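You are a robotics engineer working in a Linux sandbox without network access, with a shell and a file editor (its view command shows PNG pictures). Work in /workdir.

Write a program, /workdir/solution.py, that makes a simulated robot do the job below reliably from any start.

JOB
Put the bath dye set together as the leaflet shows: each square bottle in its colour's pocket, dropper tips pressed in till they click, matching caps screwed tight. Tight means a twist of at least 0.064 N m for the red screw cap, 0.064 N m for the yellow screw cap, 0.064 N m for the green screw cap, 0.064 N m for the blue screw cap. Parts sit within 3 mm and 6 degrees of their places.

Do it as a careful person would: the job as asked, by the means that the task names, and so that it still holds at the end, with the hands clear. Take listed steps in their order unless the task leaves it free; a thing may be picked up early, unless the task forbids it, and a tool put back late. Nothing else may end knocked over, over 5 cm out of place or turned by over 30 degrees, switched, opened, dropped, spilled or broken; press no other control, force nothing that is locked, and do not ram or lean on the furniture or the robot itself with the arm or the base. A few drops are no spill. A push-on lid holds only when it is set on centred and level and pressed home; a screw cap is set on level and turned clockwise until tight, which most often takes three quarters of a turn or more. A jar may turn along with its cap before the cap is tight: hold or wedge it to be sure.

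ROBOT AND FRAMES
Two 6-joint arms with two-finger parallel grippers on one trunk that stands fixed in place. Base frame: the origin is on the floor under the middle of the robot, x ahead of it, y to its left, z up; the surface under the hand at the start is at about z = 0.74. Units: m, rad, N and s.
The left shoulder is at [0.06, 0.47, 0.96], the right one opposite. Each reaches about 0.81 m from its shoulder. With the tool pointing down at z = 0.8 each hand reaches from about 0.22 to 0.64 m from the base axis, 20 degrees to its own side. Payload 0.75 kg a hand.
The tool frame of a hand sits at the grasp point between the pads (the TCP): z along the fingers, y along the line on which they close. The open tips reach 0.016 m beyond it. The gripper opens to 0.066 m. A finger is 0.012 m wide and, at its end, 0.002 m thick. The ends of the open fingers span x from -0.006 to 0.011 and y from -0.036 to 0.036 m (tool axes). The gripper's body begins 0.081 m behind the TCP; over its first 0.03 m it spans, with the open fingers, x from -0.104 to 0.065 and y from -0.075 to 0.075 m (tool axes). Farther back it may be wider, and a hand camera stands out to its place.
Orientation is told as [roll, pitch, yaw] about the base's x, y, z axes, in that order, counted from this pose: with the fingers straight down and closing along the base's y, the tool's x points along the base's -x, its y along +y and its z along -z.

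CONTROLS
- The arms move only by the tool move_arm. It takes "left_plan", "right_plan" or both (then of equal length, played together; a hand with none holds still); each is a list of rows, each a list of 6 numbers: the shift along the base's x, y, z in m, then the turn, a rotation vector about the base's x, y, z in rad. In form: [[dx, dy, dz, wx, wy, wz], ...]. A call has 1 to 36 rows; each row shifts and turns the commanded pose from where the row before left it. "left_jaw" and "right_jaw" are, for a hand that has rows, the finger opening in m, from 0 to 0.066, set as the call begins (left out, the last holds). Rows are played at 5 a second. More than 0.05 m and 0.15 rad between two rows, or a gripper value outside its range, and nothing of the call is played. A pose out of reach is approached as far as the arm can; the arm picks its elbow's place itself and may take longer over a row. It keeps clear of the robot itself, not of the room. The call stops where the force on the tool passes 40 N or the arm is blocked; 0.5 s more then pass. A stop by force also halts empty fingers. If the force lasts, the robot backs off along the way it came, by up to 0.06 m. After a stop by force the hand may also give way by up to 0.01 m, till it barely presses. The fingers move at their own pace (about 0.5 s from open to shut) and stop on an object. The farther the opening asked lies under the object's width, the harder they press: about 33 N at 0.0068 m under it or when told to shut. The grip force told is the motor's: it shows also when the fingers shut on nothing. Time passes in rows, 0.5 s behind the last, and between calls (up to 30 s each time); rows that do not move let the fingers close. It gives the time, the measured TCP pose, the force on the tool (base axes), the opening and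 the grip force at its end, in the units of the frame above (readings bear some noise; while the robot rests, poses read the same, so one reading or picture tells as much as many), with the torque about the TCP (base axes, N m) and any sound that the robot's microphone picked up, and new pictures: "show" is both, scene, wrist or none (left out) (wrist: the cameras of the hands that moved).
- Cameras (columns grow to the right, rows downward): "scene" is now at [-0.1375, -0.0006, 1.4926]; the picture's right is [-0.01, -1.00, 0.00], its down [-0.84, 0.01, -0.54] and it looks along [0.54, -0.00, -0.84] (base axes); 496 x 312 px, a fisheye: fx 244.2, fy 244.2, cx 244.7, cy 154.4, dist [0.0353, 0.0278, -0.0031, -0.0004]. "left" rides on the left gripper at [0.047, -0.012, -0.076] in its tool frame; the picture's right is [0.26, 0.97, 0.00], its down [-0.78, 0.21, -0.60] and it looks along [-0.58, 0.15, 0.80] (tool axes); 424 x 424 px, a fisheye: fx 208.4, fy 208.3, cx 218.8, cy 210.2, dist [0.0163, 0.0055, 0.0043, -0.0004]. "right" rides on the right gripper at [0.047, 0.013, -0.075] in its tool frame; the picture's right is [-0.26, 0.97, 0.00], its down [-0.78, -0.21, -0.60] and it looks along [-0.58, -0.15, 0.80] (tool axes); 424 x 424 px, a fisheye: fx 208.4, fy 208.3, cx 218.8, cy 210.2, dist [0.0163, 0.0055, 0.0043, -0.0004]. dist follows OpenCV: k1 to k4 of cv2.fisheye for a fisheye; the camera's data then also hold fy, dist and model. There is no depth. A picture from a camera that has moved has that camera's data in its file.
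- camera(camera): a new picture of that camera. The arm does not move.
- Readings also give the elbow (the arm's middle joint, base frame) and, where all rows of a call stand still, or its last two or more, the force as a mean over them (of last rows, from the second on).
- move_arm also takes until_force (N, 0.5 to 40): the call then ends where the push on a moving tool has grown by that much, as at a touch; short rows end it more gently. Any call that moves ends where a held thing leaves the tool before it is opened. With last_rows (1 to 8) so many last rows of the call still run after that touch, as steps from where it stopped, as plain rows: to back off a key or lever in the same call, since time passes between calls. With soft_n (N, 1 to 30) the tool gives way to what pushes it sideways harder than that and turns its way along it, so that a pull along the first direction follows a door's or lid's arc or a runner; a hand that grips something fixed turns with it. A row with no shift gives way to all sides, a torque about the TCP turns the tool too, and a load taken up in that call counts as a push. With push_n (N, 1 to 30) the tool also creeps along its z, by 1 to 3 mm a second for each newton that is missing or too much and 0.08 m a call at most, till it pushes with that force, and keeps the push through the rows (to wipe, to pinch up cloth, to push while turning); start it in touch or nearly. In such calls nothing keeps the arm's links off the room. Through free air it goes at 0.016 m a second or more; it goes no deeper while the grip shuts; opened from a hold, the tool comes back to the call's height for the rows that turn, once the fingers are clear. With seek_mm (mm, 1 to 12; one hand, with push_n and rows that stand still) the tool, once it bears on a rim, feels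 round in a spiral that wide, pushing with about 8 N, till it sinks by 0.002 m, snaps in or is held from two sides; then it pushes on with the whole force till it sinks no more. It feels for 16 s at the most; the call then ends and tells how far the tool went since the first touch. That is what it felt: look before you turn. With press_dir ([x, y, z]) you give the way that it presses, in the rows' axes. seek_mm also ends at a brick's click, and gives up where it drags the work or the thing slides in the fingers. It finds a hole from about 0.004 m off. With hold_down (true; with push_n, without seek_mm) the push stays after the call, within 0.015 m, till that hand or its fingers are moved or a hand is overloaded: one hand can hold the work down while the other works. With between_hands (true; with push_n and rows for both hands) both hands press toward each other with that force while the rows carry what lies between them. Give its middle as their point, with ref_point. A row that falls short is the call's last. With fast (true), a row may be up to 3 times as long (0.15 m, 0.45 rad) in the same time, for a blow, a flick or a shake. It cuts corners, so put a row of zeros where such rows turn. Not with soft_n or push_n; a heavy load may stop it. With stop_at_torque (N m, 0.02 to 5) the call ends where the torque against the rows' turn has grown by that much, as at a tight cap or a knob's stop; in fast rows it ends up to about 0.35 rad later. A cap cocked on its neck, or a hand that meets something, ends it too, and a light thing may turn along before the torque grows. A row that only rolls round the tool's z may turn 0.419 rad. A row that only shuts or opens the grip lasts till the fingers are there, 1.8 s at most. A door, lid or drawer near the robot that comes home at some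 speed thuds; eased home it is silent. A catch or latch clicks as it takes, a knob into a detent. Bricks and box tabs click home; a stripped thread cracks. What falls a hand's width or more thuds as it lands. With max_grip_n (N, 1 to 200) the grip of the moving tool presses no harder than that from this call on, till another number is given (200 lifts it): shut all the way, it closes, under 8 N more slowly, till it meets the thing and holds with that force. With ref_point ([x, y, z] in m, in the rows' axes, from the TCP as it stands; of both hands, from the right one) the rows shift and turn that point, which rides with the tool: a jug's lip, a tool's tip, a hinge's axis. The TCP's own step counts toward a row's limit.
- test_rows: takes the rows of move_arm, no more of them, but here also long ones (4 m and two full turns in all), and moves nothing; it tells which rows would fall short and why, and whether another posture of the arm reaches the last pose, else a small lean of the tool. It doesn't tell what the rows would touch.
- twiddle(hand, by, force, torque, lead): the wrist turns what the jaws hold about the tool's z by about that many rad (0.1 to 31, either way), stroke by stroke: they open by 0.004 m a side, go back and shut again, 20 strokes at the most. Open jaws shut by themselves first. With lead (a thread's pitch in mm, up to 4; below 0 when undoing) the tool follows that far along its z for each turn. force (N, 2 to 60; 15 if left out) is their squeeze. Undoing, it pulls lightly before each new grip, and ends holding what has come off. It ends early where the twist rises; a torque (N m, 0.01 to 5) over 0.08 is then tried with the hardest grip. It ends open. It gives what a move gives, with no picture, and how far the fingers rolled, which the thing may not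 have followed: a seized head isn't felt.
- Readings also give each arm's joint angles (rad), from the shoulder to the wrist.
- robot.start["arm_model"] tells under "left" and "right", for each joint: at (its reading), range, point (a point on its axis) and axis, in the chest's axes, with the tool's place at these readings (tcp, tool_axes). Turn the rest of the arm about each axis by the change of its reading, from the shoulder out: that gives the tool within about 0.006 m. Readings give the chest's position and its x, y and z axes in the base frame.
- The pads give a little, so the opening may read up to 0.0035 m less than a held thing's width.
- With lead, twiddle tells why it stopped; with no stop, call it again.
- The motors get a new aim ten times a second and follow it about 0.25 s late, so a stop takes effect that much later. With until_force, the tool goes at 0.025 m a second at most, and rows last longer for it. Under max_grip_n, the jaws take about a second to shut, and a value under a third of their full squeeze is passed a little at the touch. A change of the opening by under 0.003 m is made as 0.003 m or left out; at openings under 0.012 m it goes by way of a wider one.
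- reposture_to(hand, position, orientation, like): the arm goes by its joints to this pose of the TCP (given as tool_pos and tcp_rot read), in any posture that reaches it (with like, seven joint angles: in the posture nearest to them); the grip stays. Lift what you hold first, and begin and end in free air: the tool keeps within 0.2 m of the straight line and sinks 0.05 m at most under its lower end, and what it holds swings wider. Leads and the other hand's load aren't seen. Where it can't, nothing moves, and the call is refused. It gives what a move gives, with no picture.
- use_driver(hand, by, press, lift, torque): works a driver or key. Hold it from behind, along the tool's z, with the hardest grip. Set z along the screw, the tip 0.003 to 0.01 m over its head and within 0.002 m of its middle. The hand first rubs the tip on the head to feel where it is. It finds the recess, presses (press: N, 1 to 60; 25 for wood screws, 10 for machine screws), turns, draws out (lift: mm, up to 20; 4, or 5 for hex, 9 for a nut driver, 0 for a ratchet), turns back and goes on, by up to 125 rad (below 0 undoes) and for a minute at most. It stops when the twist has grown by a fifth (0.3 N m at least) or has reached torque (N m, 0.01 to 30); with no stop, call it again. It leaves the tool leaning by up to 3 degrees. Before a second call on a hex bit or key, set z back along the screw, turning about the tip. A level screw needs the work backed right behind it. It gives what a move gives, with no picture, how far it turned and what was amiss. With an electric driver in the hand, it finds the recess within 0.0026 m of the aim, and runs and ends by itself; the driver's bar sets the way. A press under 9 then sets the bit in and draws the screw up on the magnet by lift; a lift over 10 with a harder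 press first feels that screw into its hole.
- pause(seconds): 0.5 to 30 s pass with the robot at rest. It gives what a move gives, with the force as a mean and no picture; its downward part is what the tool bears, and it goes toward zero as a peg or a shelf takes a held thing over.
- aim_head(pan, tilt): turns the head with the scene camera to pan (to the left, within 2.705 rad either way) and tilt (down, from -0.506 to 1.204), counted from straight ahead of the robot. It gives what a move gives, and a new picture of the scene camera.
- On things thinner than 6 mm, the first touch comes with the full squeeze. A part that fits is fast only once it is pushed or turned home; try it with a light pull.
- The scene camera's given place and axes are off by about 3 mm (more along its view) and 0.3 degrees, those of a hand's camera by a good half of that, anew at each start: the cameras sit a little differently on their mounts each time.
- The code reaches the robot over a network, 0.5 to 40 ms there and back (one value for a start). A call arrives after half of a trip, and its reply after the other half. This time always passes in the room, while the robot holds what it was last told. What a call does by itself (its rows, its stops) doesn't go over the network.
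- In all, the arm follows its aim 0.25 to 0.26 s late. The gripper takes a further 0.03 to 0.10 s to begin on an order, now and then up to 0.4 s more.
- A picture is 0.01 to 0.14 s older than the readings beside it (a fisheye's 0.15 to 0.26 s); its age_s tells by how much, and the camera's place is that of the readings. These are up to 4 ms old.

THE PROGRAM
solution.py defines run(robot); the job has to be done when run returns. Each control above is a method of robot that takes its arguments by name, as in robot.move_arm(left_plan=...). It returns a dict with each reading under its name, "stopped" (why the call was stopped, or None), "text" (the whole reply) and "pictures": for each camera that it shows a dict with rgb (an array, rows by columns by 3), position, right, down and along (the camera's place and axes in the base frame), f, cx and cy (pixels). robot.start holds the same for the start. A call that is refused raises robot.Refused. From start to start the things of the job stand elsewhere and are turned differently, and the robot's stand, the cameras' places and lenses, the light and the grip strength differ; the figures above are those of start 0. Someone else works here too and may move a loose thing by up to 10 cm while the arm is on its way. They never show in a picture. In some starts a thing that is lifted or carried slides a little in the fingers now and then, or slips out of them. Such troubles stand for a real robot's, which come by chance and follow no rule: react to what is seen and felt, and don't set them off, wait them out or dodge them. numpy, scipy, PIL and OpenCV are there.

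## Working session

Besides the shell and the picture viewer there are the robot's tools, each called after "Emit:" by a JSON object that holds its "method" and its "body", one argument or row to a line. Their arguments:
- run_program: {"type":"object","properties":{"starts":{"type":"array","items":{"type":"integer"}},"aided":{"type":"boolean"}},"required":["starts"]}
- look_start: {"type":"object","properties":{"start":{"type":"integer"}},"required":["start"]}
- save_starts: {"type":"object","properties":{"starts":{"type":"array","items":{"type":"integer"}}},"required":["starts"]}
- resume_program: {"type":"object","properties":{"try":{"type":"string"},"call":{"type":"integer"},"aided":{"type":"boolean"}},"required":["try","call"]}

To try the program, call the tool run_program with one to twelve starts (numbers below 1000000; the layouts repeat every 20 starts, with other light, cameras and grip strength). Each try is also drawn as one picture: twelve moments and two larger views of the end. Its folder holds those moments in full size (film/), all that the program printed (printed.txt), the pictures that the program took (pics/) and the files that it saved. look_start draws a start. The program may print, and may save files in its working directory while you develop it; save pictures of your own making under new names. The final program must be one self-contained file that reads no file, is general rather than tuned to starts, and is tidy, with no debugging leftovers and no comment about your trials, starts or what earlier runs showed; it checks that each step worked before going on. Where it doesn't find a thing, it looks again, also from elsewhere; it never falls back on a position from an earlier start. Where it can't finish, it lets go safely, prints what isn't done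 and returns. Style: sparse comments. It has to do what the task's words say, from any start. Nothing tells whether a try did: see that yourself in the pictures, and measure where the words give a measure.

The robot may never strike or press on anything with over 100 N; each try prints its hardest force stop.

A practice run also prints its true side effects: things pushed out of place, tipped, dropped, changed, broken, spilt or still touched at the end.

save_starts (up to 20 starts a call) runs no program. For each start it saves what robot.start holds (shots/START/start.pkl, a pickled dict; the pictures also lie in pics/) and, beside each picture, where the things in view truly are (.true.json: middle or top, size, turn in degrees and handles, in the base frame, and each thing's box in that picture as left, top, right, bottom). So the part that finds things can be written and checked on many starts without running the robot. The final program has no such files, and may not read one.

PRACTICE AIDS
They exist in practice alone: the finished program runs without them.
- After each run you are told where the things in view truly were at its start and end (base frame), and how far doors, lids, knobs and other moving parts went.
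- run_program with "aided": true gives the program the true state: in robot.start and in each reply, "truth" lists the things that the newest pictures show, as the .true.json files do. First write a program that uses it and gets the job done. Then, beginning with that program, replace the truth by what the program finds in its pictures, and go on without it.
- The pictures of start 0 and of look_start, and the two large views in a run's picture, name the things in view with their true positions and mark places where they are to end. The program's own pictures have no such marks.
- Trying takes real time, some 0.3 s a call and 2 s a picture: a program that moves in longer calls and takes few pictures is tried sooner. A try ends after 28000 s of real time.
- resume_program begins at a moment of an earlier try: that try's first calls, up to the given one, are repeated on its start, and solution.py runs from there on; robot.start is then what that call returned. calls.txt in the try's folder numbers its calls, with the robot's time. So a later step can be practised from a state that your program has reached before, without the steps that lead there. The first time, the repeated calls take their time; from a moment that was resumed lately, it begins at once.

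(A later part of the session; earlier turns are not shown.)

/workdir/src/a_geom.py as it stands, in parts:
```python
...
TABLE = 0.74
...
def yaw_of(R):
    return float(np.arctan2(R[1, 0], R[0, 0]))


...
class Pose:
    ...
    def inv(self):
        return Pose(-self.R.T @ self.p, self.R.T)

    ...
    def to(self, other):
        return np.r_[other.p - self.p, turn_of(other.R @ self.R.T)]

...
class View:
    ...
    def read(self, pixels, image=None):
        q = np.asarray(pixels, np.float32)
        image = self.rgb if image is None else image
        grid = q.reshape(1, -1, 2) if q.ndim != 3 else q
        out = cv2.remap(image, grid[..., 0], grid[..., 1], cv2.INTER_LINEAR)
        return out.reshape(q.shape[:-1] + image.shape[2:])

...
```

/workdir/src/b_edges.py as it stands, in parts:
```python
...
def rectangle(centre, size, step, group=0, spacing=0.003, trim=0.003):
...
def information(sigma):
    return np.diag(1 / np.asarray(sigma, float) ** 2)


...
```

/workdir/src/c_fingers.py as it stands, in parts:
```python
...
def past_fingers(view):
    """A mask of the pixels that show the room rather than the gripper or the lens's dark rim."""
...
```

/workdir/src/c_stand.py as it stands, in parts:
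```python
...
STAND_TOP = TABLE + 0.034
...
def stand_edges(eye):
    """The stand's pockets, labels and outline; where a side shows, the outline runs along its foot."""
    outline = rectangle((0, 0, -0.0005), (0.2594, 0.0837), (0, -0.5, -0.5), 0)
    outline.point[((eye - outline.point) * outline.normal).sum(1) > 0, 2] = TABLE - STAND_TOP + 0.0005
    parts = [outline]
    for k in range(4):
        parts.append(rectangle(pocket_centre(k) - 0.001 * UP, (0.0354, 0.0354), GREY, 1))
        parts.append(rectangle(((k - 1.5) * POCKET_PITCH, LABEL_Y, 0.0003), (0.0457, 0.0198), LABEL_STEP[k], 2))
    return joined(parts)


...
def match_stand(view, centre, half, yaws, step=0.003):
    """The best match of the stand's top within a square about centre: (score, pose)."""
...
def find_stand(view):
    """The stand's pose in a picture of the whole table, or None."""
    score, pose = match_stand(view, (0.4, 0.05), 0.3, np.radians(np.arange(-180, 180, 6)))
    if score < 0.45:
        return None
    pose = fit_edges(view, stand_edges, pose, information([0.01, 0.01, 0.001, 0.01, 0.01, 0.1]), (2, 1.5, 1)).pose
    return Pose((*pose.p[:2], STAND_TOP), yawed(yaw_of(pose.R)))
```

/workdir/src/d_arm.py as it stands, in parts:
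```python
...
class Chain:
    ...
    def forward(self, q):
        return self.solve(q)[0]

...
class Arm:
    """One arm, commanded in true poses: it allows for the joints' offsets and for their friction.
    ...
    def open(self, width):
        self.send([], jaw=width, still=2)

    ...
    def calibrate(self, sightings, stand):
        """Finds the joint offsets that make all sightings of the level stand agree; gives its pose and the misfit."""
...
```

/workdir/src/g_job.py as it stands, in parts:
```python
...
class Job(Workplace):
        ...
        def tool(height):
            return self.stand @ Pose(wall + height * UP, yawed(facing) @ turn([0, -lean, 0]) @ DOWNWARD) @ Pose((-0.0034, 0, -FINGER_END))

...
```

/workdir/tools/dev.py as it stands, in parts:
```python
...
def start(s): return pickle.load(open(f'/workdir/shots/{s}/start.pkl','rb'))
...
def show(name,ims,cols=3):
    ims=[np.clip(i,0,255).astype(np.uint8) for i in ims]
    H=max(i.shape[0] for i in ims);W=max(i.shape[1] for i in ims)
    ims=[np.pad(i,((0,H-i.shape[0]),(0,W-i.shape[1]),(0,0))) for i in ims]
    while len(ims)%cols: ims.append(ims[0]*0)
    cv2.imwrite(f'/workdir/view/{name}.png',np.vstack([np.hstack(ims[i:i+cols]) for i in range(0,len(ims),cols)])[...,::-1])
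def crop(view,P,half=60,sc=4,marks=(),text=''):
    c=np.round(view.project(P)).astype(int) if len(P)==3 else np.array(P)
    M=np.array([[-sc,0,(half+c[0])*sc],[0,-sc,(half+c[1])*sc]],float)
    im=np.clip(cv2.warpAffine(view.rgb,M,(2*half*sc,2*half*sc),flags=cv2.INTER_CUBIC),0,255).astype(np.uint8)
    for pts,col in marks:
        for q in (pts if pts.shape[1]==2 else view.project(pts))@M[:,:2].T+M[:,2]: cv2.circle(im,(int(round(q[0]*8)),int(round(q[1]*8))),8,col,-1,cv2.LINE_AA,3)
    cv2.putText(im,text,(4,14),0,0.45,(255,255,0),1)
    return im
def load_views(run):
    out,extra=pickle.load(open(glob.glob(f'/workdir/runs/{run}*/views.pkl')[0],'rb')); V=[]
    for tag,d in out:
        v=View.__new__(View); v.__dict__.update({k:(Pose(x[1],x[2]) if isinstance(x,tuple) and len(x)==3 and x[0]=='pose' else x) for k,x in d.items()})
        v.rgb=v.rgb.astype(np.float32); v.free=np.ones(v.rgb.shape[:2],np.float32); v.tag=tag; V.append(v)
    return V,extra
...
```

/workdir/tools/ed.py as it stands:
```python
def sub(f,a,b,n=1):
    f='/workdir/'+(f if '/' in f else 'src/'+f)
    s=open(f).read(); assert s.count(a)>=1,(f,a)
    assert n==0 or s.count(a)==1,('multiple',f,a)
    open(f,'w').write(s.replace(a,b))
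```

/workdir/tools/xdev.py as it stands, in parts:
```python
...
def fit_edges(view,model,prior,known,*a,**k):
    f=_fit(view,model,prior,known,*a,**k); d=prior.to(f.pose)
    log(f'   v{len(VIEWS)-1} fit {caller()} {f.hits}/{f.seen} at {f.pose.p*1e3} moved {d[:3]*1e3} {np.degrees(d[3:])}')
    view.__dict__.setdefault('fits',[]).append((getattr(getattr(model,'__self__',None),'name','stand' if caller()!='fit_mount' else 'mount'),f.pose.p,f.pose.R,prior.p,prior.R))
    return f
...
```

```bash
cd /workdir && cat runs/025_start13/printed.txt | cut -c1-220 | head -120
```

```text
[5 5.8]    match 0.75 [517.  29. 774.] yaw -90.0
[5 5.8]    v0 fit find_stand 487/534 at [517.57  28.14 774.24] moved [ 0.57 -0.86  0.24] [0.07 0.08 0.08]
[5 5.8]    v0 fit __init__ 108/122 at [527.14 176.23 740.  ] moved [-2.86 -1.77 -0.  ] [ 0.   -0.   -0.04]
[8 16.3]    v1 fit fit_mount 106/112 at [ 0.21 -1.18 -2.44] moved [ 0.21 -1.18 -2.44] [ 0.01 -0.01  0.01]
[8 16.3]    match 0.76 [512.06  18.83 774.  ] yaw -86.9
[8 16.3]    v1 fit calibrate 423/534 at [513.37  19.14 775.65] moved [1.31 0.31 1.65] [-0.35 -3.25 -1.11]
[8 16.3] left offsets [-1.57  0.13 -0.67  2.34  2.74 -3.04] stand [507.25  31.53 773.82] yaw -89.4 misfit 2.6
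[11 20.3]    v2 fit fit_mount 112/112 at [ 0.   -0.02 -0.12] moved [ 0.   -0.02 -0.12] [ 0.02 -0.01  0.  ]
[11 20.3]    v2 fit calibrate 455/480 at [507.73  32.01 774.33] moved [0.48 0.48 0.51] [0.18 2.41 0.15]
[11 20.3] left offsets [-1.06 -0.14 -0.03  1.38  1.33 -2.38] stand [511.12  28.36 773.97] yaw -89.2 misfit 4.9
[14 25.2]    v3 fit fit_mount 112/112 at [-0.    0.01 -0.02] moved [-0.    0.01 -0.02] [ 0.01 -0.01  0.01]
[14 25.2]    v3 fit calibrate 476/490 at [511.05  28.75 773.74] moved [-0.07  0.39 -0.23] [-0.01  1.09  0.1 ]
[14 25.2] left offsets [-1.02 -0.22  0.12  1.15  1.   -2.71] stand [512.54  28.46 774.08] yaw -89.5 misfit 6.0
[17 29.8]    v4 fit fit_mount 112/112 at [0.   0.   0.01] moved [0.   0.   0.01] [ 0.01 -0.    0.01]
[17 29.8]    v4 fit calibrate 464/534 at [512.67  28.44 774.41] moved [ 0.13 -0.03  0.33] [0.04 0.43 0.15]
[17 29.8] left offsets [-1.   -0.23  0.18  1.09  0.85 -2.75] stand [512.97  28.21 774.09] yaw -89.5 misfit 6.3
[19 35.0]    match 0.75 [517.  29. 774.] yaw -90.0
[19 35.0]    v5 fit find_stand 492/534 at [517.55  28.25 774.2 ] moved [ 0.55 -0.75  0.2 ] [0.08 0.04 0.16]
[22 44.6]    v6 fit fit_mount 106/112 at [ 0.02  0.02 -0.05] moved [ 0.02  0.02 -0.05] [ 0.   -0.01  0.02]
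[22 44.6]    match 0.8 [511.55  28.23 774.  ] yaw -89.8
[22 44.6]    v6 fit calibrate 467/534 at [512.69  28.16 773.85] moved [ 1.13 -0.07 -0.15] [-0.06 -1.38  0.28]
[22 44.6] left offsets [-1.33  0.05 -0.45  1.79  1.92 -2.95] stand [510.18  29.99 773.88] yaw -89.4 misfit 1.8
[25 48.5]    v7 fit fit_mount 112/112 at [-0.02 -0.02  0.01] moved [-0.02 -0.02  0.01] [ 0.01 -0.01 -0.  ]
[25 48.5]    v7 fit calibrate 453/467 at [510.46  30.11 774.02] moved [0.28 0.12 0.14] [0.13 1.37 0.1 ]
[25 48.5] left offsets [-1.22  0.01 -0.28  1.55  1.4  -2.89] stand [511.83  28.73 773.91] yaw -89.4 misfit 2.3
[28 53.5]    v8 fit fit_mount 112/112 at [-0.01  0.01  0.01] moved [-0.01  0.01  0.01] [ 0.01 -0.    0.01]
[28 53.5]    v8 fit calibrate 472/495 at [512.09  28.88 773.85] moved [ 0.26  0.15 -0.07] [-0.05  1.07 -0.08]
[28 53.5] left offsets [-1.06 -0.06 -0.12  1.17  0.98 -2.75] stand [513.27  28.02 773.96] yaw -89.5 misfit 3.6
[31 57.9]    v9 fit fit_mount 112/112 at [-0.   -0.    0.01] moved [-0.   -0.    0.01] [ 0.01 -0.    0.  ]
[31 57.9]    v9 fit calibrate 470/534 at [513.47  27.98 774.02] moved [ 0.2  -0.04  0.06] [-0.04  0.32 -0.02]
[31 57.9] left offsets [-1.03 -0.1  -0.03  1.09  0.86 -2.72] stand [513.55  27.88 773.94] yaw -89.5 misfit 3.9
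[33 63.1]    match 0.75 [517.  29. 774.] yaw -90.0
[33 63.1]    v10 fit find_stand 491/534 at [517.55  28.17 774.25] moved [ 0.55 -0.83  0.25] [0.07 0.06 0.15]
[36 73.0]    v11 fit fit_mount 99/112 at [ 2.18  2.17 -0.77] moved [ 2.18  2.17 -0.77] [-0.01  0.02  0.03]
[36 73.0]    match 0.63 [509.23  15.69 774.  ] yaw -86.8
[36 73.0]    v11 fit calibrate 373/534 at [512.68  17.53 767.49] moved [ 3.45  1.83 -6.51] [-2.59 -5.56 -1.27]
[36 73.0] right offsets [-1.66  0.05 -1.01  5.21  1.92  0.62] stand [504.44  21.17 773.75] yaw -90.5 misfit 3.3
[39 76.9]    v12 fit fit_mount 105/112 at [ 0.01  0.02 -0.  ] moved [ 0.01  0.02 -0.  ] [-0.    0.02  0.02]
[39 76.9]    v12 fit calibrate 364/478 at [506.51  20.22 774.18] moved [ 2.07 -0.95  0.43] [-0.02  0.75 -0.53]
[39 76.9] right offsets [-1.73  0.05 -0.79  5.26  1.21 -0.79] stand [507.92  21.37 773.49] yaw -89.6 misfit 4.2
[42 82.1]    v13 fit fit_mount 110/112 at [ 0.02 -0.02 -0.12] moved [ 0.02 -0.02 -0.12] [ 0.    0.03 -0.02]
[42 82.1]    v13 fit calibrate 371/492 at [509.26  20.51 773.09] moved [ 1.34 -0.86 -0.4 ] [-0.3  2.8 -0.2]
[42 82.1] right offsets [-1.13  0.04 -0.61  4.04  0.26  0.3 ] stand [510.83  24.73 773.59] yaw -90.0 misfit 6.7
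[44 87.5]    match 0.75 [517.  29. 774.] yaw -90.0
[44 87.5]    v14 fit find_stand 479/534 at [517.55  28.23 774.24] moved [ 0.55 -0.77  0.24] [0.07 0.07 0.08]
[47 97.5]    v15 fit fit_mount 102/112 at [0.02 0.05 0.07] moved [0.02 0.05 0.07] [-0.    0.01  0.01]
[47 97.5]    match 0.72 [508.56  25.22 774.  ] yaw -89.9
[47 97.5]    v15 fit calibrate 400/478 at [509.55  24.69 774.62] moved [ 0.99 -0.53  0.62] [-0.03  1.61 -0.04]
[47 97.5] right offsets [-0.62 -0.04 -0.11  2.73 -1.39  0.78] stand [515.78  28.35 773.99] yaw -90.0 misfit 0.8
[50 101.0]    v16 fit fit_mount 112/112 at [-0.02  0.01  0.05] moved [-0.02  0.01  0.05] [0.   0.01 0.  ]
[50 101.0]    v16 fit calibrate 290/422 at [515.19  28.59 773.71] moved [-0.59  0.24 -0.28] [-0.12 -0.09  0.  ]
[50 101.0] right offsets [-0.75  0.03 -0.26  2.98 -1.26  0.62] stand [515.48  28.24 774.02] yaw -90.0 misfit 0.9
[53 106.8]    v17 fit fit_mount 112/112 at [ 0.01 -0.03 -0.11] moved [ 0.01 -0.03 -0.11] [ 0.01  0.02 -0.02]
[53 106.8]    v17 fit calibrate 375/491 at [515.65  28.34 774.46] moved [0.17 0.1  0.44] [0.   0.18 0.14]
[53 106.8] right offsets [-0.73 -0.   -0.19  2.95 -1.34  0.69] stand [515.64  28.49 774.03] yaw -90.0 misfit 0.9
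[56 111.4]    v18 fit fit_mount 112/112 at [ 0.03 -0.03 -0.08] moved [ 0.03 -0.03 -0.08] [ 0.    0.02 -0.01]
[56 111.4]    v18 fit calibrate 349/534 at [516.08  28.51 772.47] moved [ 0.44  0.02 -1.55] [ 0.47 -3.31  0.18]
[56 111.4] right offsets [-0.74 -0.26  0.15  3.23 -0.78  1.3 ] stand [512.2   27.01 773.77] yaw -90.5 misfit 7.1
[58 117.0]    match 0.75 [517.  29. 774.] yaw -90.0
[58 117.0]    v19 fit find_stand 489/534 at [517.57  28.15 774.26] moved [ 0.57 -0.85  0.26] [0.07 0.07 0.09]
[61 126.2]    v20 fit fit_mount 101/112 at [-0.03  0.01  0.14] moved [-0.03  0.01  0.14] [-0.01  0.    0.03]
[61 126.2]    match 0.78 [511.57  28.14 774.  ] yaw -89.9
[61 126.2]    v20 fit calibrate 346/534 at [512.63  27.08 771.6 ] moved [ 1.06 -1.07 -2.4 ] [ 0.88 -4.44 -0.61]
[61 126.2] right offsets [-1.76  0.02 -1.18  5.63  2.73  0.31] stand [502.39  19.32 773.71] yaw -90.6 misfit 3.8
[64 130.1]    v21 fit fit_mount 106/112 at [-0.02  0.04  0.1 ] moved [-0.02  0.04  0.1 ] [ 0. -0.  0.]
[64 130.1]    v21 fit calibrate 352/477 at [503.89  18.77 773.63] moved [ 1.49 -0.54 -0.08] [-0.16  0.68 -0.23]
[64 130.1] right offsets [-1.64  0.11 -1.21  5.37  2.21  0.04] stand [504.98  20.73 773.58] yaw -90.3 misfit 4.0
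[67 135.3]    v22 fit fit_mount 111/112 at [ 0.02 -0.06 -0.06] moved [ 0.02 -0.06 -0.06] [ 0.01  0.02 -0.03]
[67 135.3]    v22 fit calibrate 377/488 at [506.26  19.7  773.83] moved [ 1.29 -1.03  0.24] [-0.32  3.47 -0.21]
[67 135.3] right offsets [-1.09  0.08 -0.85  4.12  0.88  0.69] stand [509.13  24.04 773.77] yaw -90.4 misfit 7.3
[69 140.8]    match 0.75 [517.  29. 774.] yaw -90.0
[69 140.8]    v23 fit find_stand 491/534 at [517.52  28.25 774.26] moved [ 0.52 -0.75  0.26] [0.05 0.08 0.06]
[72 150.8]    v24 fit fit_mount 105/112 at [ 0.04  0.03 -0.03] moved [ 0.04  0.03 -0.03] [-0.    0.    0.02]
[72 150.8]    match 0.7 [508.52  25.24 774.  ] yaw -89.9
[72 150.8]    v24 fit calibrate 407/480 at [507.48  23.45 775.69] moved [-1.04 -1.79  1.69] [-0.32  1.88 -0.39]
[72 150.8] right offsets [-0.67  0.03 -0.09  2.91 -1.45  0.79] stand [515.57  28.36 774.  ] yaw -90.0 misfit 0.8
[75 154.3]    v25 fit fit_mount 112/112 at [-0.03  0.02  0.04] moved [-0.03  0.02  0.04] [-0.   -0.    0.01]
[75 154.3]    v25 fit calibrate 305/424 at [514.94  28.54 772.43] moved [-0.63  0.18 -1.57] [-0.1  -0.1  -0.08]
[75 154.3] right offsets [-0.85 -0.01 -0.19  3.24 -1.22  0.43] stand [514.98  27.71 774.07] yaw -89.9 misfit 1.6
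[78 159.6]    v26 fit fit_mount 112/112 at [-0.   -0.03 -0.13] moved [-0.   -0.03 -0.13] [ 0.01  0.01 -0.03]
[78 159.6]    v26 fit calibrate 402/492 at [515.27  27.84 774.08] moved [0.29 0.13 0.01] [0.14 0.25 0.06]
[78 159.6] right offsets [-0.78 -0.06 -0.11  3.09 -1.28  0.57] stand [515.15  27.96 774.05] yaw -90.0 misfit 1.6
[81 164.3]    v27 fit fit_mount 112/112 at [ 0.02 -0.02 -0.08] moved [ 0.02 -0.02 -0.08] [ 0.    0.01 -0.01]
[81 164.3]    v27 fit calibrate 379/534 at [515.68  28.06 772.39] moved [ 0.53  0.1  -1.67] [ 0.42 -3.01  0.13]
[81 164.3] right offsets [-0.78 -0.33  0.26  3.34 -0.8   1.18] stand [511.85  26.64 773.7 ] yaw -90.5 misfit 6.8
[83 169.8]    match 0.75 [517.  29. 774.] yaw -90.0
[83 169.8]    v28 fit find_stand 486/534 at [517.51  28.23 774.25] moved [ 0.51 -0.77  0.25] [0.07 0.06 0.1 ]
[83 169.8] END pictures 30
Traceback (most recent call last):
  File "solution.py", line 1572, in run
    try: job.assemble()
         ~~~~~~~~~~~~^^
  File "solution.py", line 1411, in assemble
    self.prepare()
    ~~~~~~~~~~~~^^
  File "solution.py", line 1408, in prepare
    raise Unfinished(f"the {arm.side} arm could not be matched with its camera")
<run_path>.Unfinished: the right arm could not be matched with its camera
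```

View /workdir/runs/025_start0/film.png

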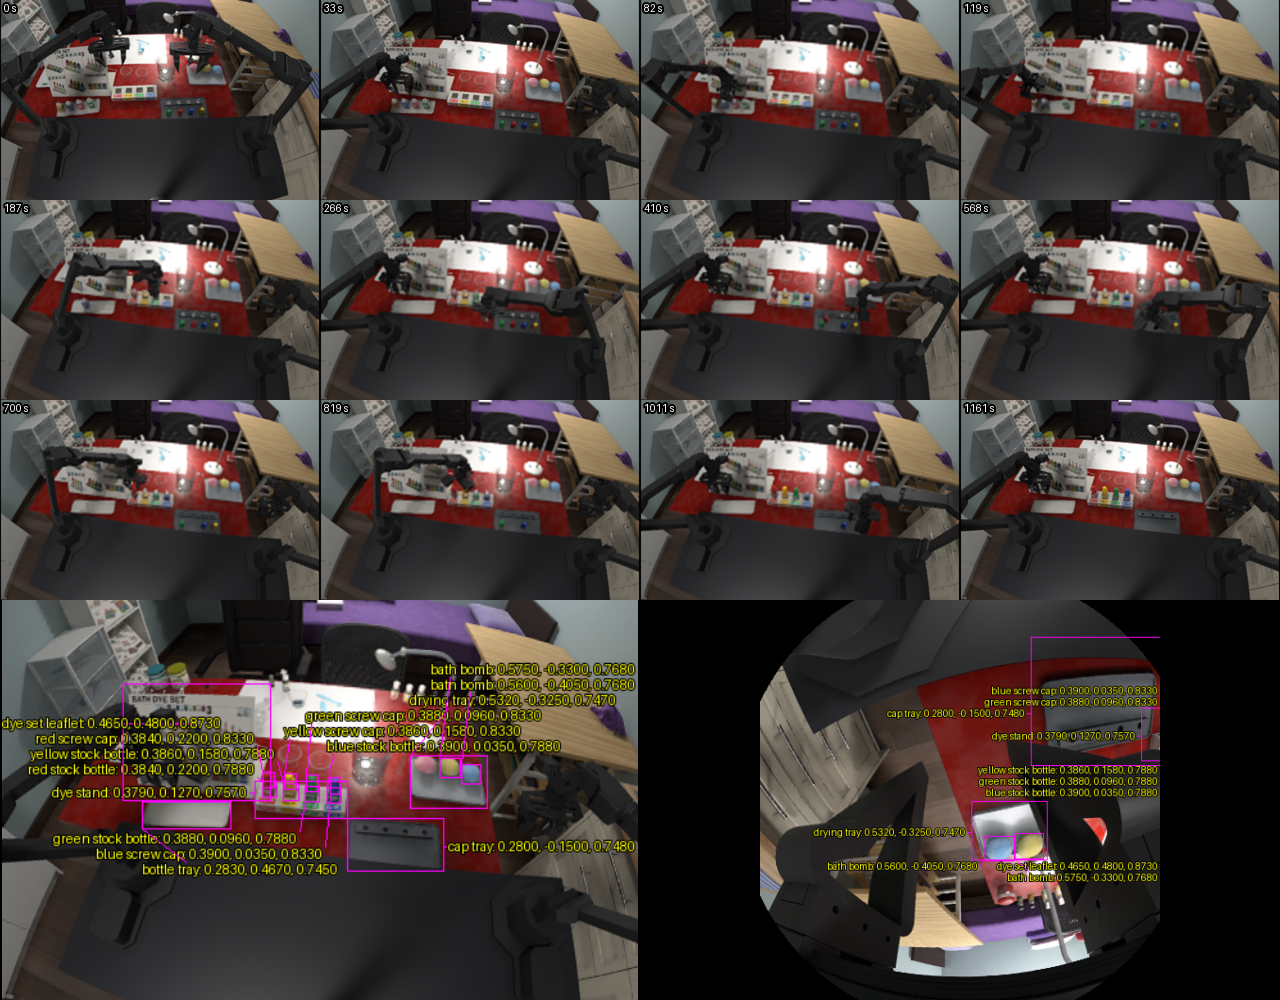

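```bash
cd /workdir && cat tools/k13.py; cat > tools/k16.py <<'EOT'
exec(open('/workdir/tools/dev.py').read())
V,_=load_views(sys.argv[1]); ims=[]
for i in map(int,sys.argv[2:]):
    v=V[i]; name,p,R,p0,R0=[f for f in v.fits if f[0]=='stand'][-1]
    P=Pose(p,R); e=stand_edges(P.inv()(v.cam.p))
    ims.append(crop(v,P.p,150,2,[],f'v{i}'))
    ims.append(crop(v,P.p,150,2,[(P(e.point),(0,255,0))],f'v{i}'))
show('f',ims,2)
EOT
python3 tools/k16.py 025_start13 27 20
```

```text
exec(open('/workdir/tools/dev.py').read())
V,_=load_views(sys.argv[1]); ims=[]
ref=None
for i,v in enumerate(V):
    fs=[f for f in getattr(v,'fits',[]) if f[0]=='stand']
    if not fs or v.tool is None: continue
    if len(sys.argv)>2 and str(i) not in sys.argv[2:]: continue
    f=fs[-1]; old=Pose(f[1],f[2]); prior=Pose((*old.p[:2],0.774),yawed(yaw_of(old.R)))
    v.free=past_fingers(v)
    if v.tag=='place':
        T={t['name']:t for t in v.truth}
        for k,c in enumerate(COLOURS):
            b=Bottle(c); s=prior@Pose(pocket_centre(k)+b.seat*UP)
            t=T.get(c+' stock bottle')
            if sys.argv[1]=='023' or (t and norm(np.array(t['centre'])[:2]-s.p[:2])<0.02 and t['centre'][2]<0.79): v.hide(s(b.hull()))
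        part=[p for p in [s(c) for s in (Bottle,Tip,Cap) for c in COLOURS] if p.name==v.load][0]
        v.hide((v.tool@v.held)(part.hull()))
    doubt=0.012
    shifts=level_grid((0,0,0),(doubt,doubt),0.001).reshape(-1,3)
    e=stand_edges(prior.inv()(v.cam.p))
    st=prior.moved(shifts[np.argmax(agreement(v,e[::2],prior,shifts))])
    fit=fit_edges(v,stand_edges,prior,information([doubt,doubt,0.003,0.012,0.012,0.03]),(5,4,3,2,2),start=st)
    P=fit.pose
    print(i,v.tag,v.side,'yaw %.0f'%np.degrees(yaw_of(v.tool.R@DOWNWARD)),f'{fit.hits}/{fit.seen}',P.p*1e3,np.degrees(turn_of(yawed(-yaw_of(P.R))@P.R))[:2],'%.1f'%np.degrees(yaw_of(P.R)),'old',old.p*1e3,'eye',P.inv()(v.cam.p)*1e3)
    if len(sys.argv)>2:
        e=stand_edges(P.inv()(v.cam.p))
        found,across,strength,seen=find_edges(v,e,P,2)
        at=v.project(P(e.point)); good=seen&(strength>5)&(np.linalg.norm(found-at,axis=1)<0.8)
        ims.append(crop(v,(212,190),190,2,[(at[good],(0,255,0)),(at[seen&~good],(255,0,255))],str(i)))
if ims: show('f',ims,2)
```

View /workdir/view/f.png

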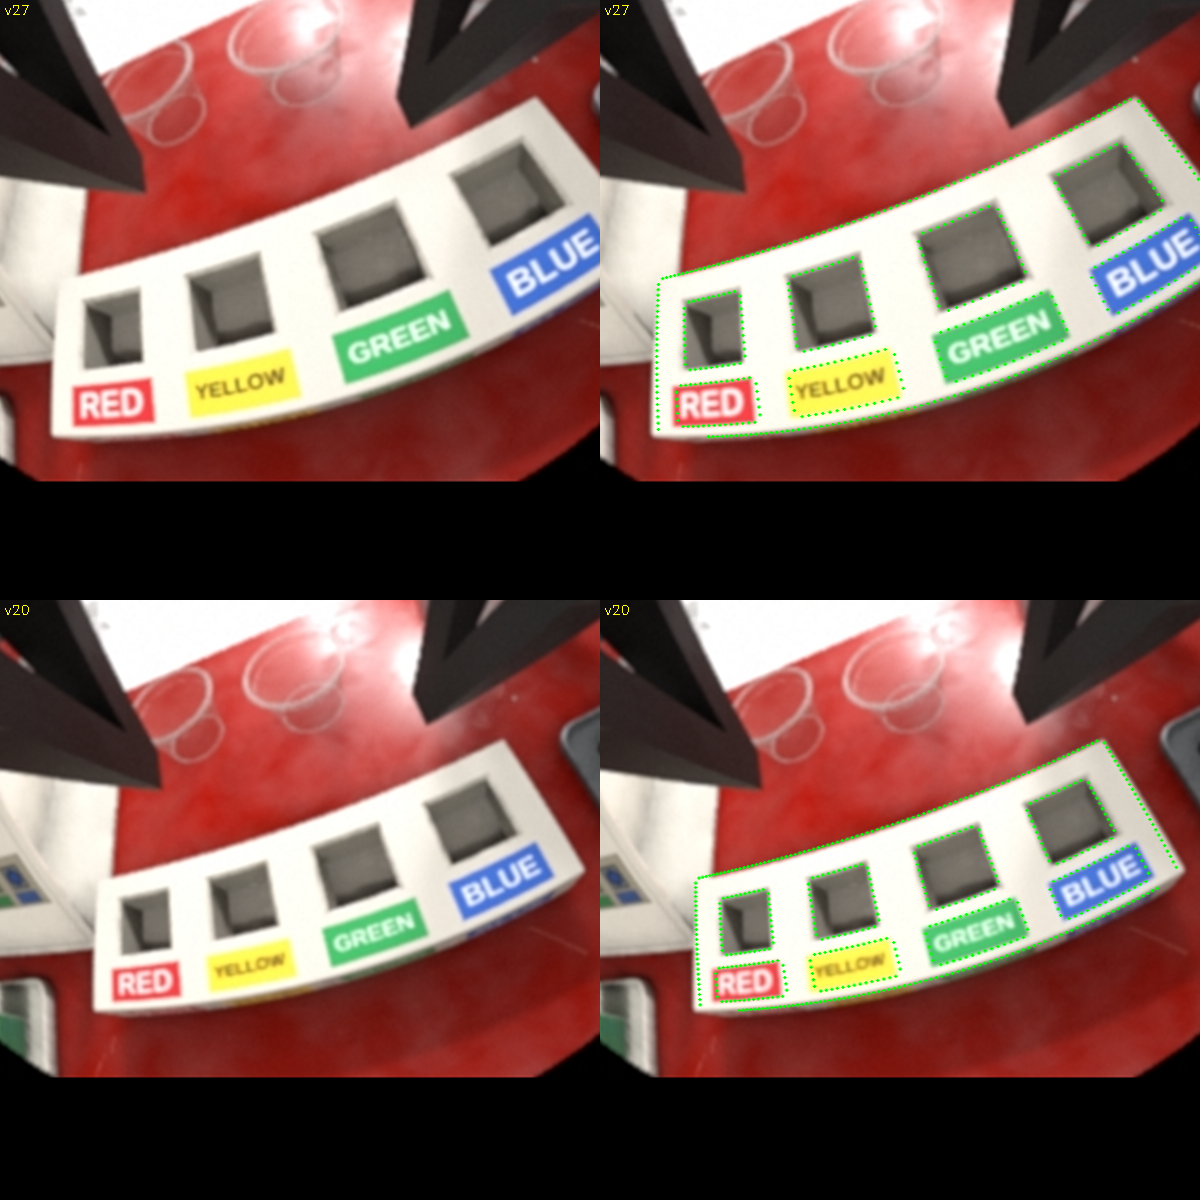

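```bash
cd /workdir && cat tools/ed.py && python3 - <<'EOT'
exec(open('tools/ed.py').read())
sub('c_stand.py','''    """The stand's pockets, labels and outline; where a side shows, the outline runs along its foot."""
    outline = rectangle((0, 0, -0.0005), (0.2594, 0.0837), (0, -0.5, -0.5), 0)
    outline.point[((eye - outline.point) * outline.normal).sum(1) > 0, 2] = TABLE - STAND_TOP + 0.0005
    parts = [outline]
''','''    """The stand's pockets, labels and outline. Where a side shows, the outline runs along its foot; a narrow side is left out."""
    outline = rectangle((0, 0, -0.0005), (0.2594, 0.0837), (0, -0.5, -0.5), 0)
    beyond, depth = ((eye - outline.point) * outline.normal).sum(1), STAND_TOP - TABLE
    side = np.arctan2(beyond, eye[2]) - np.arctan2(beyond, eye[2] + depth)
    outline.point[side > 0, 2] = 0.0005 - depth
    parts = [outline[(side < -0.003) | (side > 0.07)]]
''')
EOT
cat > tools/k17.py <<'EOT'
exec(open('/workdir/tools/dev.py').read())
# re-run calibration offline on saved views
run,s=sys.argv[1],int(sys.argv[2])
V,_=load_views(run)
class R: start=start(s)
arms={k:Arm(R,k) for k in('left','right')}
sight=[];scene=None
for i,v in enumerate(V):
    if v.tag=='scene':
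        scene=find_stand(v); sight=[]; stand=scene; print(i,'scene',scene.p*1e3,np.degrees(yaw_of(scene.R)),[ (t['centre'],t['yaw']) for t in (v.truth or []) if t['name']=='dye stand']); continue
    if v.tag!='calibrate': continue
    a=arms[v.side]; a.mount=v.tool.inv()@v.cam
    v.tool=a.chain.forward(v.q+a.offsets); v.cam=v.tool@a.mount; v.free=past_fingers(v)
    guess=stand
    if not sight: guess=match_stand(v,stand.p,0.05,yaw_of(stand.R)+np.radians(np.arange(-9,10,3)))[1] or stand
    fit=fit_edges(v,stand_edges,guess,information([0.02]*3+[0.1]*3),(10,8,6,4,3,2,2))
    sight.append((v.q,v.cam.inv()@fit.pose,fit.info)); stand,m=a.calibrate(sight,scene)
    d=guess.to(fit.pose)
    print(i,v.side,f'{fit.hits}/{fit.seen}',d[:3]*1e3,np.degrees(d[3:]),'offs',np.degrees(a.offsets),'stand',stand.p*1e3,'misfit %.1f'%m)
EOT
python3 tools/k17.py 025_start13 13; python3 tools/k17.py 025_start0 0
```

```text
def sub(f,a,b,n=1):
    f='/workdir/'+(f if '/' in f else 'src/'+f)
    s=open(f).read(); assert s.count(a)>=1,(f,a)
    assert n==0 or s.count(a)==1,('multiple',f,a)
    open(f,'w').write(s.replace(a,b))
0 scene [517.78  28.16 774.  ] -89.96495390469568 [([0.512, 0.023, 0.757], -90.0)]
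1 left 430/449 [0.85 0.37 2.54] [-0.29 -0.29 -1.04] offs [-0.9   0.16  0.07  0.62  0.13 -2.75] stand [516.01  26.42 774.02] misfit 1.1
2 left 376/403 [ 0.17  0.66 -2.79] [ 0.25 -0.46  0.05] offs [-0.95 -0.18  0.2   0.88  0.45 -2.83] stand [514.79  27.39 774.05] misfit 1.1
3 left 398/409 [-0.13  0.07 -0.32] [-0.01  0.2   0.05] offs [-0.97 -0.22  0.24  0.86  0.4  -3.  ] stand [515.07  27.6  774.07] misfit 1.1
4 left 432/449 [-0.06  0.1   0.04] [0.06 0.03 0.15] offs [-0.96 -0.21  0.21  0.86  0.41 -2.97] stand [515.02  27.45 774.12] misfit 1.1
5 scene [517.87  28.24 774.  ] -89.86224297361693 [([0.512, 0.023, 0.757], -90.0)]
6 left 428/449 [-0.02 -0.74  0.01] [0.01 0.12 0.07] offs [-0.84 -0.06 -0.04  0.57  0.33 -2.64] stand [516.2   26.65 773.99] misfit 1.0
7 left 453/467 [-0.13 -0.11 -0.27] [ 0.13 -0.36  0.11] offs [-0.93 -0.11  0.02  0.76  0.41 -2.81] stand [515.66  26.96 774.  ] misfit 1.1
8 left 393/413 [-0.11 -0.15  0.41] [-0.05  0.04 -0.13] offs [-0.95 -0.11  0.05  0.81  0.39 -2.8 ] stand [515.52  27.02 773.99] misfit 1.1
9 left 430/449 [0.02 0.02 0.03] [-0.03 -0.02 -0.02] offs [-0.95 -0.11  0.05  0.8   0.4  -2.78] stand [515.5   27.01 773.98] misfit 1.1
10 scene [517.84  28.15 774.  ] -89.86116694904692 [([0.512, 0.023, 0.757], -90.0)]
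11 right 383/449 [ 2.43  1.89 -4.33] [-3.16 -1.25 -1.47] offs [-0.84  0.09 -0.1   2.62 -1.57  0.7 ] stand [515.55  28.58 774.  ] misfit 1.0
12 right 322/399 [ 2.52 -1.89 -0.94] [-0.12 -0.7  -0.17] offs [-0.79  0.04 -0.18  2.98 -1.35  0.36] stand [515.82  27.74 773.93] misfit 0.9
13 right 342/415 [ 0.17  0.25 -0.39] [-0.05 -0.32  0.03] offs [-0.79  0.01 -0.16  3.02 -1.3   0.47] stand [515.53  27.75 773.89] misfit 0.9
14 scene [517.78  28.22 774.  ] -89.9316368621191 [([0.512, 0.023, 0.757], -90.0)]
15 right 335/404 [ 0.86 -0.47 -0.11] [-0.03 -0.34  0.04] offs [-0.7  -0.02 -0.12  2.89 -1.32  0.73] stand [515.52  28.13 773.98] misfit 0.8
16 right 354/422 [-0.48  0.11 -0.41] [-0.07 -0.08 -0.03] offs [-0.81  0.03 -0.26  3.11 -1.16  0.58] stand [515.12  27.89 774.  ] misfit 0.9
17 right 343/413 [0.28 0.01 0.27] [ 0.02 -0.19  0.12] offs [-0.76  0.02 -0.24  3.09 -1.13  0.9 ] stand [514.69  28.13 773.99] misfit 0.9
18 right 387/449 [0.01 0.2  0.21] [0.19 0.28 0.11] offs [-0.79 -0.02 -0.15  3.08 -1.21  0.68] stand [515.09  27.89 773.96] misfit 0.9
19 scene [517.8   28.15 774.  ] -89.93407735813086 [([0.512, 0.023, 0.757], -90.0)]
20 right 384/449 [ 0.27 -0.06  0.33] [ 0.15  0.24 -0.18] offs [-0.62  0.01 -0.12  2.61 -1.42  0.83] stand [516.07  28.39 774.  ] misfit 0.8
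21 right 324/398 [-0.2  -0.02 -0.11] [-0.   -0.78  0.07] offs [-0.72 -0.01 -0.13  2.86 -1.2   0.77] stand [515.12  27.67 774.  ] misfit 0.9
22 right 337/412 [ 0.17 -0.02 -0.35] [-0.03 -0.28  0.05] offs [-0.66 -0.02 -0.14  2.78 -1.16  0.99] stand [514.86  27.78 773.97] misfit 0.9
23 scene [517.75  28.25 774.  ] -89.94242236401263 [([0.512, 0.023, 0.757], -90.0)]
24 right 334/405 [ 0.52 -1.04  0.28] [-0.3  -0.11 -0.38] offs [-0.67  0.02 -0.07  2.88 -1.56  0.72] stand [516.12  28.7  774.  ] misfit 0.8
25 right 308/424 [-0.71  0.08 -1.51] [-0.04 -0.1  -0.03] offs [-0.85 -0.01 -0.19  3.21 -1.27  0.4 ] stand [515.36  27.85 774.08] misfit 1.6
26 right 351/415 [ 0.34  0.13 -0.06] [ 0.03 -0.37  0.03] offs [-0.78 -0.04 -0.16  3.16 -1.2   0.8 ] stand [514.69  28.1  774.05] misfit 1.8
27 right 388/449 [0.07 0.24 0.37] [0.2  0.19 0.06] offs [-0.8  -0.08 -0.06  3.13 -1.3   0.6 ] stand [515.09  27.92 773.98] misfit 1.7
28 scene [517.77  28.25 774.  ] -89.92986538630834 [([0.512, 0.023, 0.757], -90.0)]
0 scene [376.44 131.2  774.  ] -88.37145617436923 [([0.378, 0.127, 0.757], -88.0)]
1 left 418/534 [0.96 1.42 0.12] [-0.37  0.63  0.24] offs [-0.25 -0.2   0.34 -0.43  0.15  5.34] stand [378.96 129.09 774.04] misfit 1.6
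2 left 342/470 [ 0.58  2.11 -0.54] [ 0.08  0.29 -0.1 ] offs [-0.07 -0.22  0.23 -0.43  0.16  5.58] stand [379.11 129.57 774.05] misfit 1.6
3 left 416/493 [0.47 0.54 0.28] [ 0.24  0.73 -0.08] offs [ 0.09 -0.17  0.13 -0.61 -0.06  5.98] stand [380.3  128.11 774.09] misfit 1.7
4 left 440/534 [-0.36 -0.14 -0.21] [-0.03  0.11  0.03] offs [ 0.05 -0.15  0.07 -0.51  0.02  5.9 ] stand [380.12 128.09 774.13] misfit 1.7
5 scene [376.43 131.22 774.  ] -88.36133860458897 [([0.378, 0.127, 0.757], -88.0)]
6 right 404/430 [ 1.29  1.1  -5.07] [-1.88 -3.04  0.68] offs [-0.75 -0.31  0.01  3.41  0.35  0.2 ] stand [376.65 134.89 774.01] misfit 1.0
7 right 403/433 [ 1.37 -1.38 -1.64] [-0.1   0.04  0.  ] offs [-0.59 -0.4  -0.09  3.4   0.54  0.43] stand [376.47 134.35 774.04] misfit 1.0
8 right 407/433 [-0.56 -0.79  0.01] [-0.34 -0.29  0.05] offs [-0.71 -0.28 -0.38  3.63  0.77  0.2 ] stand [376.38 133.94 774.31] misfit 1.8
9 right 429/449 [-0.72 -0.13  0.41] [-0.12  0.13  0.18] offs [-0.84 -0.05 -0.84  3.83  1.06 -0.18] stand [376.83 133.81 774.52] misfit 1.6
10 scene [376.43 131.21 774.  ] -88.35843039653409 [([0.378, 0.127, 0.757], -88.0)]
```

```bash
cd /workdir && sed -n 506,575p runs/025_start0/printed.txt | cut -c1-230
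```

```text
[487 622.2] == place left red cap [261.61  20.96 740.54] yaw 0.0
[490 626.6]    v63 fit <genexpr> 69/80 at [384.92 222.48 871.48] moved [-0.31 -0.06  0.9 ] [ 0.06  0.1  -0.  ]
[490 626.6]    v63 fit <genexpr> 68/80 at [384.92 222.47 871.48] moved [-0.31 -0.07  0.9 ] [ 0.07  0.13 -0.  ]
[490 626.6]       held [ 1.51 -0.05 26.63] [-0.06  0.1   0.  ] | red screw cap [0.384, 0.222, 0.892] y-69 t0
[490 626.6]    v63 fit sight_stand 246/301 at [379.23 128.24 774.02] moved [-1.14  1.04 -0.83] [ 0.19  0.08 -0.12]
[490 626.6]    v63 fit sight_socket 93/121 at [384.45 221.02 750.11] moved [ 0.2  -0.41  0.01] [0.   0.01 0.51]
[490 626.6]       off centre [0.42 0.18]
[492 629.3]    settled left p [386.59 220.99 866.25] err [ 0.64 -0.04 -0.49] [ 0.16  0.07 -0.09] F [1.5, -1.1, 1.5] Mz 0.01 gap 26.5 g 33.2
[494 630.4]    v64 fit <genexpr> 66/81 at [384.79 221.2  839.44] moved [-0.1   0.01  0.32] [ 0.04 -0.01 -0.  ]
[494 630.4]    v64 fit <genexpr> 65/81 at [384.79 221.2  839.44] moved [-0.1   0.01  0.33] [ 0.03 -0.01 -0.  ]
[494 630.4]       held [ 1.61 -0.04 26.31] [-0.1   0.08  0.  ] | red screw cap [0.384, 0.221, 0.859] y-69 t0
[494 630.4]    v64 fit sight_stand 196/238 at [378.73 128.09 774.05] moved [-0.5  -0.15  0.03] [ 0.08  0.04 -0.04]
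[494 630.4]    v64 fit sight_socket 50/97 at [384.32 221.18 750.29] moved [ 0.52 -0.13  0.02] [-0.01  0.03  0.07]
[494 630.4]       off centre [0.15 0.51]
[494 630.4]    settled left p [386.39 221.18 865.75] err [0.39 0.16 0.17] [0.17 0.02 0.  ] F [0.4, -1.0, 2.4] Mz 0.01 gap 26.5 g 33.6
[494 630.4]       start foot err [ 0.41  0.18 25.67] sag [-1.85 18.37 12.   -2.92 -1.72 -1.61] play [ 2.75 18.93  8.63  1.77  4.19  3.13]
[495 631.4]       step foot err [-0.24  0.69 23.18] [ 0.42  0.34 -0.  ] F [-3.2, 2.7, 0.1] q-aim [-1.86  3.56 11.24 -6.79  1.45  2.62]
[496 632.1]       step foot err [ 0.27 -0.87 21.87] [0.08 0.31 0.06] F [-1.9, 0.9, 1.0] q-aim [-2.06 -0.31 11.55 -1.49  2.03  0.6 ]
[497 632.9]       step foot err [ 0.91 -0.18 19.48] [ 0.3   0.24 -0.06] F [-0.7, 1.4, 0.5] q-aim [-2.   -2.35 12.87 -2.98 -2.76 -3.38]
[498 633.6]       step foot err [ 0.57 -0.83 16.19] [ 0.21  0.54 -0.01] F [-0.6, 0.1, 2.6] q-aim [-2.54 -1.54 11.8  -1.59 -4.32 -3.84]
[499 634.4]       step foot err [-0.29  0.14 11.6 ] [ 0.58  0.91 -0.01] F [-1.8, 1.6, 0.2] q-aim [-1.79  1.62 13.15 -0.92 -4.29 -5.03]
[500 635.2]       step foot err [-0.62  0.22  8.42] [ 0.77  1.18 -0.02] F [-1.3, 1.4, 0.6] q-aim [-1.67  2.98 10.59 -1.65  6.81 -3.34]
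[501 636.0]       step foot err [ 0.3  -0.61  7.11] [0.52 0.92 0.04] F [-1.9, 0.6, 1.9] q-aim [-1.98 -2.48 14.17  0.71 -0.69 -4.76]
[502 636.7]       step foot err [ 1.15 -1.24  6.01] [0.45 0.81 0.04] F [-0.2, 0.5, 7.6] q-aim [-1.74 -6.26 10.5   0.14  0.03 -2.07]
[502 636.7]    lowered left 6.0 left p [387.49 219.64 846.06] err [ 1.52 -1.45  5.98] [0.45 0.81 0.04] F [-0.2, 0.5, 7.6] Mz 0.03 gap 26.2 g 33.1
[502 636.7] == screw
[503 638.6]    shut left p [387.3  219.94 845.86] F [-5.5, 3.2, 6.0] Mz -0.02 gap 26.7 g 14.1
[504 640.5]       bear 1.0 left p [386.69 219.22 844.36] err [ 1.07 -0.81 -0.37] [0.03 0.28 0.56] F [0.3, -1.3, 6.6] Mz 0.02 gap 26.7 g 14.1 q5 -0.17 lag 5.3 strain 0.042
[505 642.2]       bear 1.0 left p [385.59 218.32 843.85] err [ 0.97 -1.13 -0.52] [-0.19  0.41  0.5 ] F [0.0, -0.4, 6.3] Mz 0.02 gap 26.7 g 14.1 q5 -0.92 lag -0.5 strain 0.007
[506 644.0]       bear 0.0 left p [383.9  218.51 843.85] err [ 0.4  -1.2  -0.16] [-0.06  0.2   0.79] F [2.1, -2.0, 3.4] Mz 0.08 gap 26.7 g 14.3 q5 -1.66 lag 10.2 strain 0.101
[507 645.8]       bear 0.0 left p [382.7  219.8  843.55] err [-0.15 -0.86 -0.1 ] [-0.07  0.16  0.33] F [-2.6, 1.3, -1.8] Mz 0.05 gap 26.7 g 14.0 q5 -2.42 lag 2.8 strain 0.042
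[508 647.1]       bear 0.0 left p [383.19 220.8  843.25] err [ 0.32 -0.64 -0.16] [-0.14  0.24  0.09] F [2.5, -1.1, 3.1] Mz -0.01 gap 26.7 g 13.6 q5 -2.92 lag -4.7 strain -0.033
[510 649.0]    open left p [383.29 220.9  843.35] F [-1.7, 1.4, -0.6] Mz 0.02 gap 39.7 g 0.0
[511 655.7]       bear 0 left p [386.27 220.2  843.36] err [ 0.9  -0.96  1.26] [-0.39 -0.44 -0.22] F [2.6, -2.1, 0.7] Mz 0.0 gap 39.7 g 0.1 q5 0.70 lag -5.9 strain -0.036
[513 657.2]    settled left p [385.08 221.51 841.36] err [-0.29  0.35 -0.74] [ 0.15  0.22 -0.16] F [-4.9, 3.8, 0.4] Mz 0.0 gap 39.7 g 0.2
[515 660.5]    shut left p [385.08 221.21 841.66] F [0.0, -0.8, 0.6] Mz 0.02 gap 26.7 g 10.9
[516 662.3]       bear 0.0 left p [385.08 220.61 841.56] err [-0.13  0.16 -0.18] [-0.07  0.08  0.57] F [0.8, -1.4, 0.4] Mz 0.06 gap 26.7 g 10.5 q5 -0.04 lag 8.2 strain 0.079
[517 664.1]       bear 0.0 left p [385.09 219.1  841.55] err [ 0.48 -0.93  0.17] [-0.32 -0.09  0.57] F [1.4, -0.4, 0.6] Mz 0.02 gap 26.7 g 10.2 q5 -0.79 lag 7.3 strain 0.054
[518 665.9]       bear 0.0 left p [384.49 219.3  841.45] err [ 0.61 -0.85  0.43] [-0.28  0.1   0.63] F [-0.8, 0.7, -0.4] Mz -0.01 gap 26.7 g 10.0 q5 -1.54 lag 6.2 strain 0.032
[519 667.6]       bear 0.0 left p [384.09 219.59 840.65] err [ 0.66 -1.13 -0.01] [-0.22  0.13  0.63] F [0.2, 0.7, -0.8] Mz 0.03 gap 26.7 g 10.6 q5 -2.29 lag 7.4 strain 0.059
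[520 669.2]       bear 0.0 left p [384.19 220.09 840.55] err [ 0.75 -1.25  0.18] [-0.17  0.1   0.27] F [-0.3, 0.2, -0.1] Mz 0.04 gap 26.7 g 10.1 q5 -2.92 lag 2.4 strain 0.034
[522 671.1]    open left p [384.78 219.89 840.45] F [0.0, 0.4, -0.4] Mz 0.03 gap 39.7 g 0.0
[523 677.9]       bear 0 left p [384.57 221.   840.35] err [-0.8  -0.16 -0.02] [-0.25  0.08 -0.16] F [-1.4, 1.4, -1.3] Mz 0.02 gap 39.7 g 0.0 q5 0.70 lag -6.0 strain -0.026
[523 677.9]    settled left p [384.57 221.   840.35] err [-0.8  -0.16 -0.02] [-0.25  0.08 -0.16] F [-1.4, 1.4, -1.3] Mz 0.02 gap 39.7 g 0.0
[525 681.4]    shut left p [384.77 220.8  840.55] F [-0.9, 0.4, -0.1] Mz -0.01 gap 27.0 g 10.5
[526 683.2]       bear 0.0 left p [384.98 220.4  840.66] err [-0.23 -0.05  0.65] [-0.26 -0.15  0.57] F [-1.1, 0.8, -0.3] Mz 0.01 gap 26.7 g 12.8 q5 -0.04 lag 8.5 strain 0.056
[527 685.0]       bear 0.0 left p [384.68 219.9  840.65] err [ 0.07 -0.13  1.  ] [-0.34  0.02  0.46] F [-2.6, 1.2, -0.6] Mz 0.01 gap 26.7 g 12.4 q5 -0.79 lag 2.6 strain 0.021
[528 686.7]       bear 0.0 left p [384.58 219.49 840.45] err [ 0.7  -0.65  1.16] [-0.45 -0.13  0.52] F [0.9, -1.0, 1.3] Mz 0.04 gap 26.7 g 13.1 q5 -1.54 lag 3.9 strain 0.043
[529 688.5]       bear 0.0 left p [384.19 219.69 840.05] err [ 0.76 -1.03  1.12] [-0.37 -0.02  0.4 ] F [0.6, -0.8, 1.0] Mz 0.02 gap 26.7 g 12.6 q5 -2.29 lag 2.4 strain 0.025
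[530 690.0]       bear 0.0 left p [384.48 219.78 839.75] err [ 1.04 -1.55  1.11] [-0.35 -0.01  0.5 ] F [-0.1, 0.9, 0.1] Mz 0.0 gap 26.7 g 12.6 q5 -2.91 lag 5.0 strain 0.030
[532 691.9]    open left p [384.47 218.48 839.84] F [-1.0, 0.5, -0.7] Mz 0.01 gap 39.7 g 0.1
[533 698.0]       bear 0 left p [384.57 219.89 839.05] err [-0.79 -0.91  0.41] [-0.55 -0.26 -0.56] F [0.0, 0.6, 0.6] Mz -0.05 gap 39.7 g 0.0 q5 0.32 lag -12.4 strain -0.099
[535 699.7]    settled left p [385.38 220.3  838.96] err [ 0.   -0.57  0.32] [-0.15  0.11  0.34] F [0.3, -0.3, -2.8] Mz -0.05 gap 39.7 g 0.0
[537 703.0]    shut left p [385.67 219.9  840.15] F [1.9, -1.1, 2.7] Mz -0.02 gap 27.0 g 10.7
[538 704.8]       bear 0.0 left p [385.68 219.3  839.95] err [ 0.66 -0.94  1.68] [-0.48 -0.18  0.23] F [-0.6, -0.1, 2.4] Mz 0.03 gap 27.0 g 10.5 q5 -0.34 lag 0.7 strain 0.019
[539 705.8]       bear 0.0 left p [385.28 218.9  839.86] err [ 0.48 -1.21  1.7 ] [-0.46 -0.25  0.28] F [-0.2, -0.4, 0.6] Mz -0.01 gap 27.0 g 10.9 q5 -0.59 lag 3.7 strain 0.017
[540 706.7]       bear 0.0 left p [384.78 218.9  840.15] err [ 0.22 -1.13  2.11] [-0.53 -0.2   0.51] F [-1.6, -0.7, 0.0] Mz 0.08 gap 27.0 g 10.5 q5 -0.83 lag 6.0 strain 0.076
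[541 707.7]       bear 0.0 left p [384.48 218.7  840.05] err [ 0.16 -1.32  2.13] [-0.61 -0.03  0.4 ] F [-0.1, -0.3, 2.3] Mz 0.04 gap 27.0 g 11.4 q5 -1.09 lag 1.1 strain 0.027
[542 709.1]       bear 0.0 left p [383.98 218.59 839.85] err [-0.09 -1.47  2.05] [-0.61 -0.03  0.23] F [0.7, -1.7, 3.7] Mz 0.08 gap 26.7 g 12.4 q5 -1.34 lag -1.2 strain 0.033
[543 710.3]       bear 0.0 left p [383.38 217.8  839.54] err [-0.46 -2.37  1.77] [-0.69  0.23  1.2 ] F [-1.0, -1.1, 6.1] Mz 0.24 gap 26.7 g 13.0 q5 -1.57 lag 13.3 strain 0.200
[545 712.2]    open left p [383.47 216.79 839.54] F [2.5, -2.5, 0.2] Mz 0.0 gap 39.7 g 0.0
[546 715.0]       bear 0 left p [386.07 219.69 839.36] err [ 1.04 -0.56  1.59] [-0.54 -0.51 -0.18] F [2.1, -0.2, 1.0] Mz 0.02 gap 39.7 g 0.0 q5 -0.32 lag -4.5 strain -0.017
[549 717.6]    settled left p [384.09 220.49 837.16] err [-0.99  0.2  -0.61] [ 0.1  -0.07  0.38] F [-4.5, 3.4, 0.6] Mz 0.02 gap 39.7 g 0.0
[551 720.9]    shut left p [384.39 219.99 837.16] F [-0.6, 1.0, -0.2] Mz -0.04 gap 27.3 g 10.4
[552 722.4]       bear 0.0 left p [384.39 220.   837.36] err [-0.5  -0.15 -0.41] [-0.12  0.15  1.09] F [-2.1, 1.4, 0.4] Mz 0.18 gap 26.7 g 11.6 q5 -0.48 lag 13.6 strain 0.172
[554 724.1]    open left p [384.59 219.9  837.56] F [-1.2, 1.1, -1.5] Mz 0.01 gap 39.7 g 0.1
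[554 724.1]    screwed 13.0
[557 726.9]    v65 fit sight_stand 170/172 at [378.64 128.71 774.76] moved [-0.09  0.62  0.71] [-0.02  0.09 -0.17]
[557 726.9]    v65 fit tighten 80/155 at [384.31 221.59 813.43] moved [-0.32 -0.05 -0.01] [ 0.17 -0.19 -0.  ]
[557 726.9]    tightened red screw cap [0.383, 0.22, 0.833] y-72 t0
```

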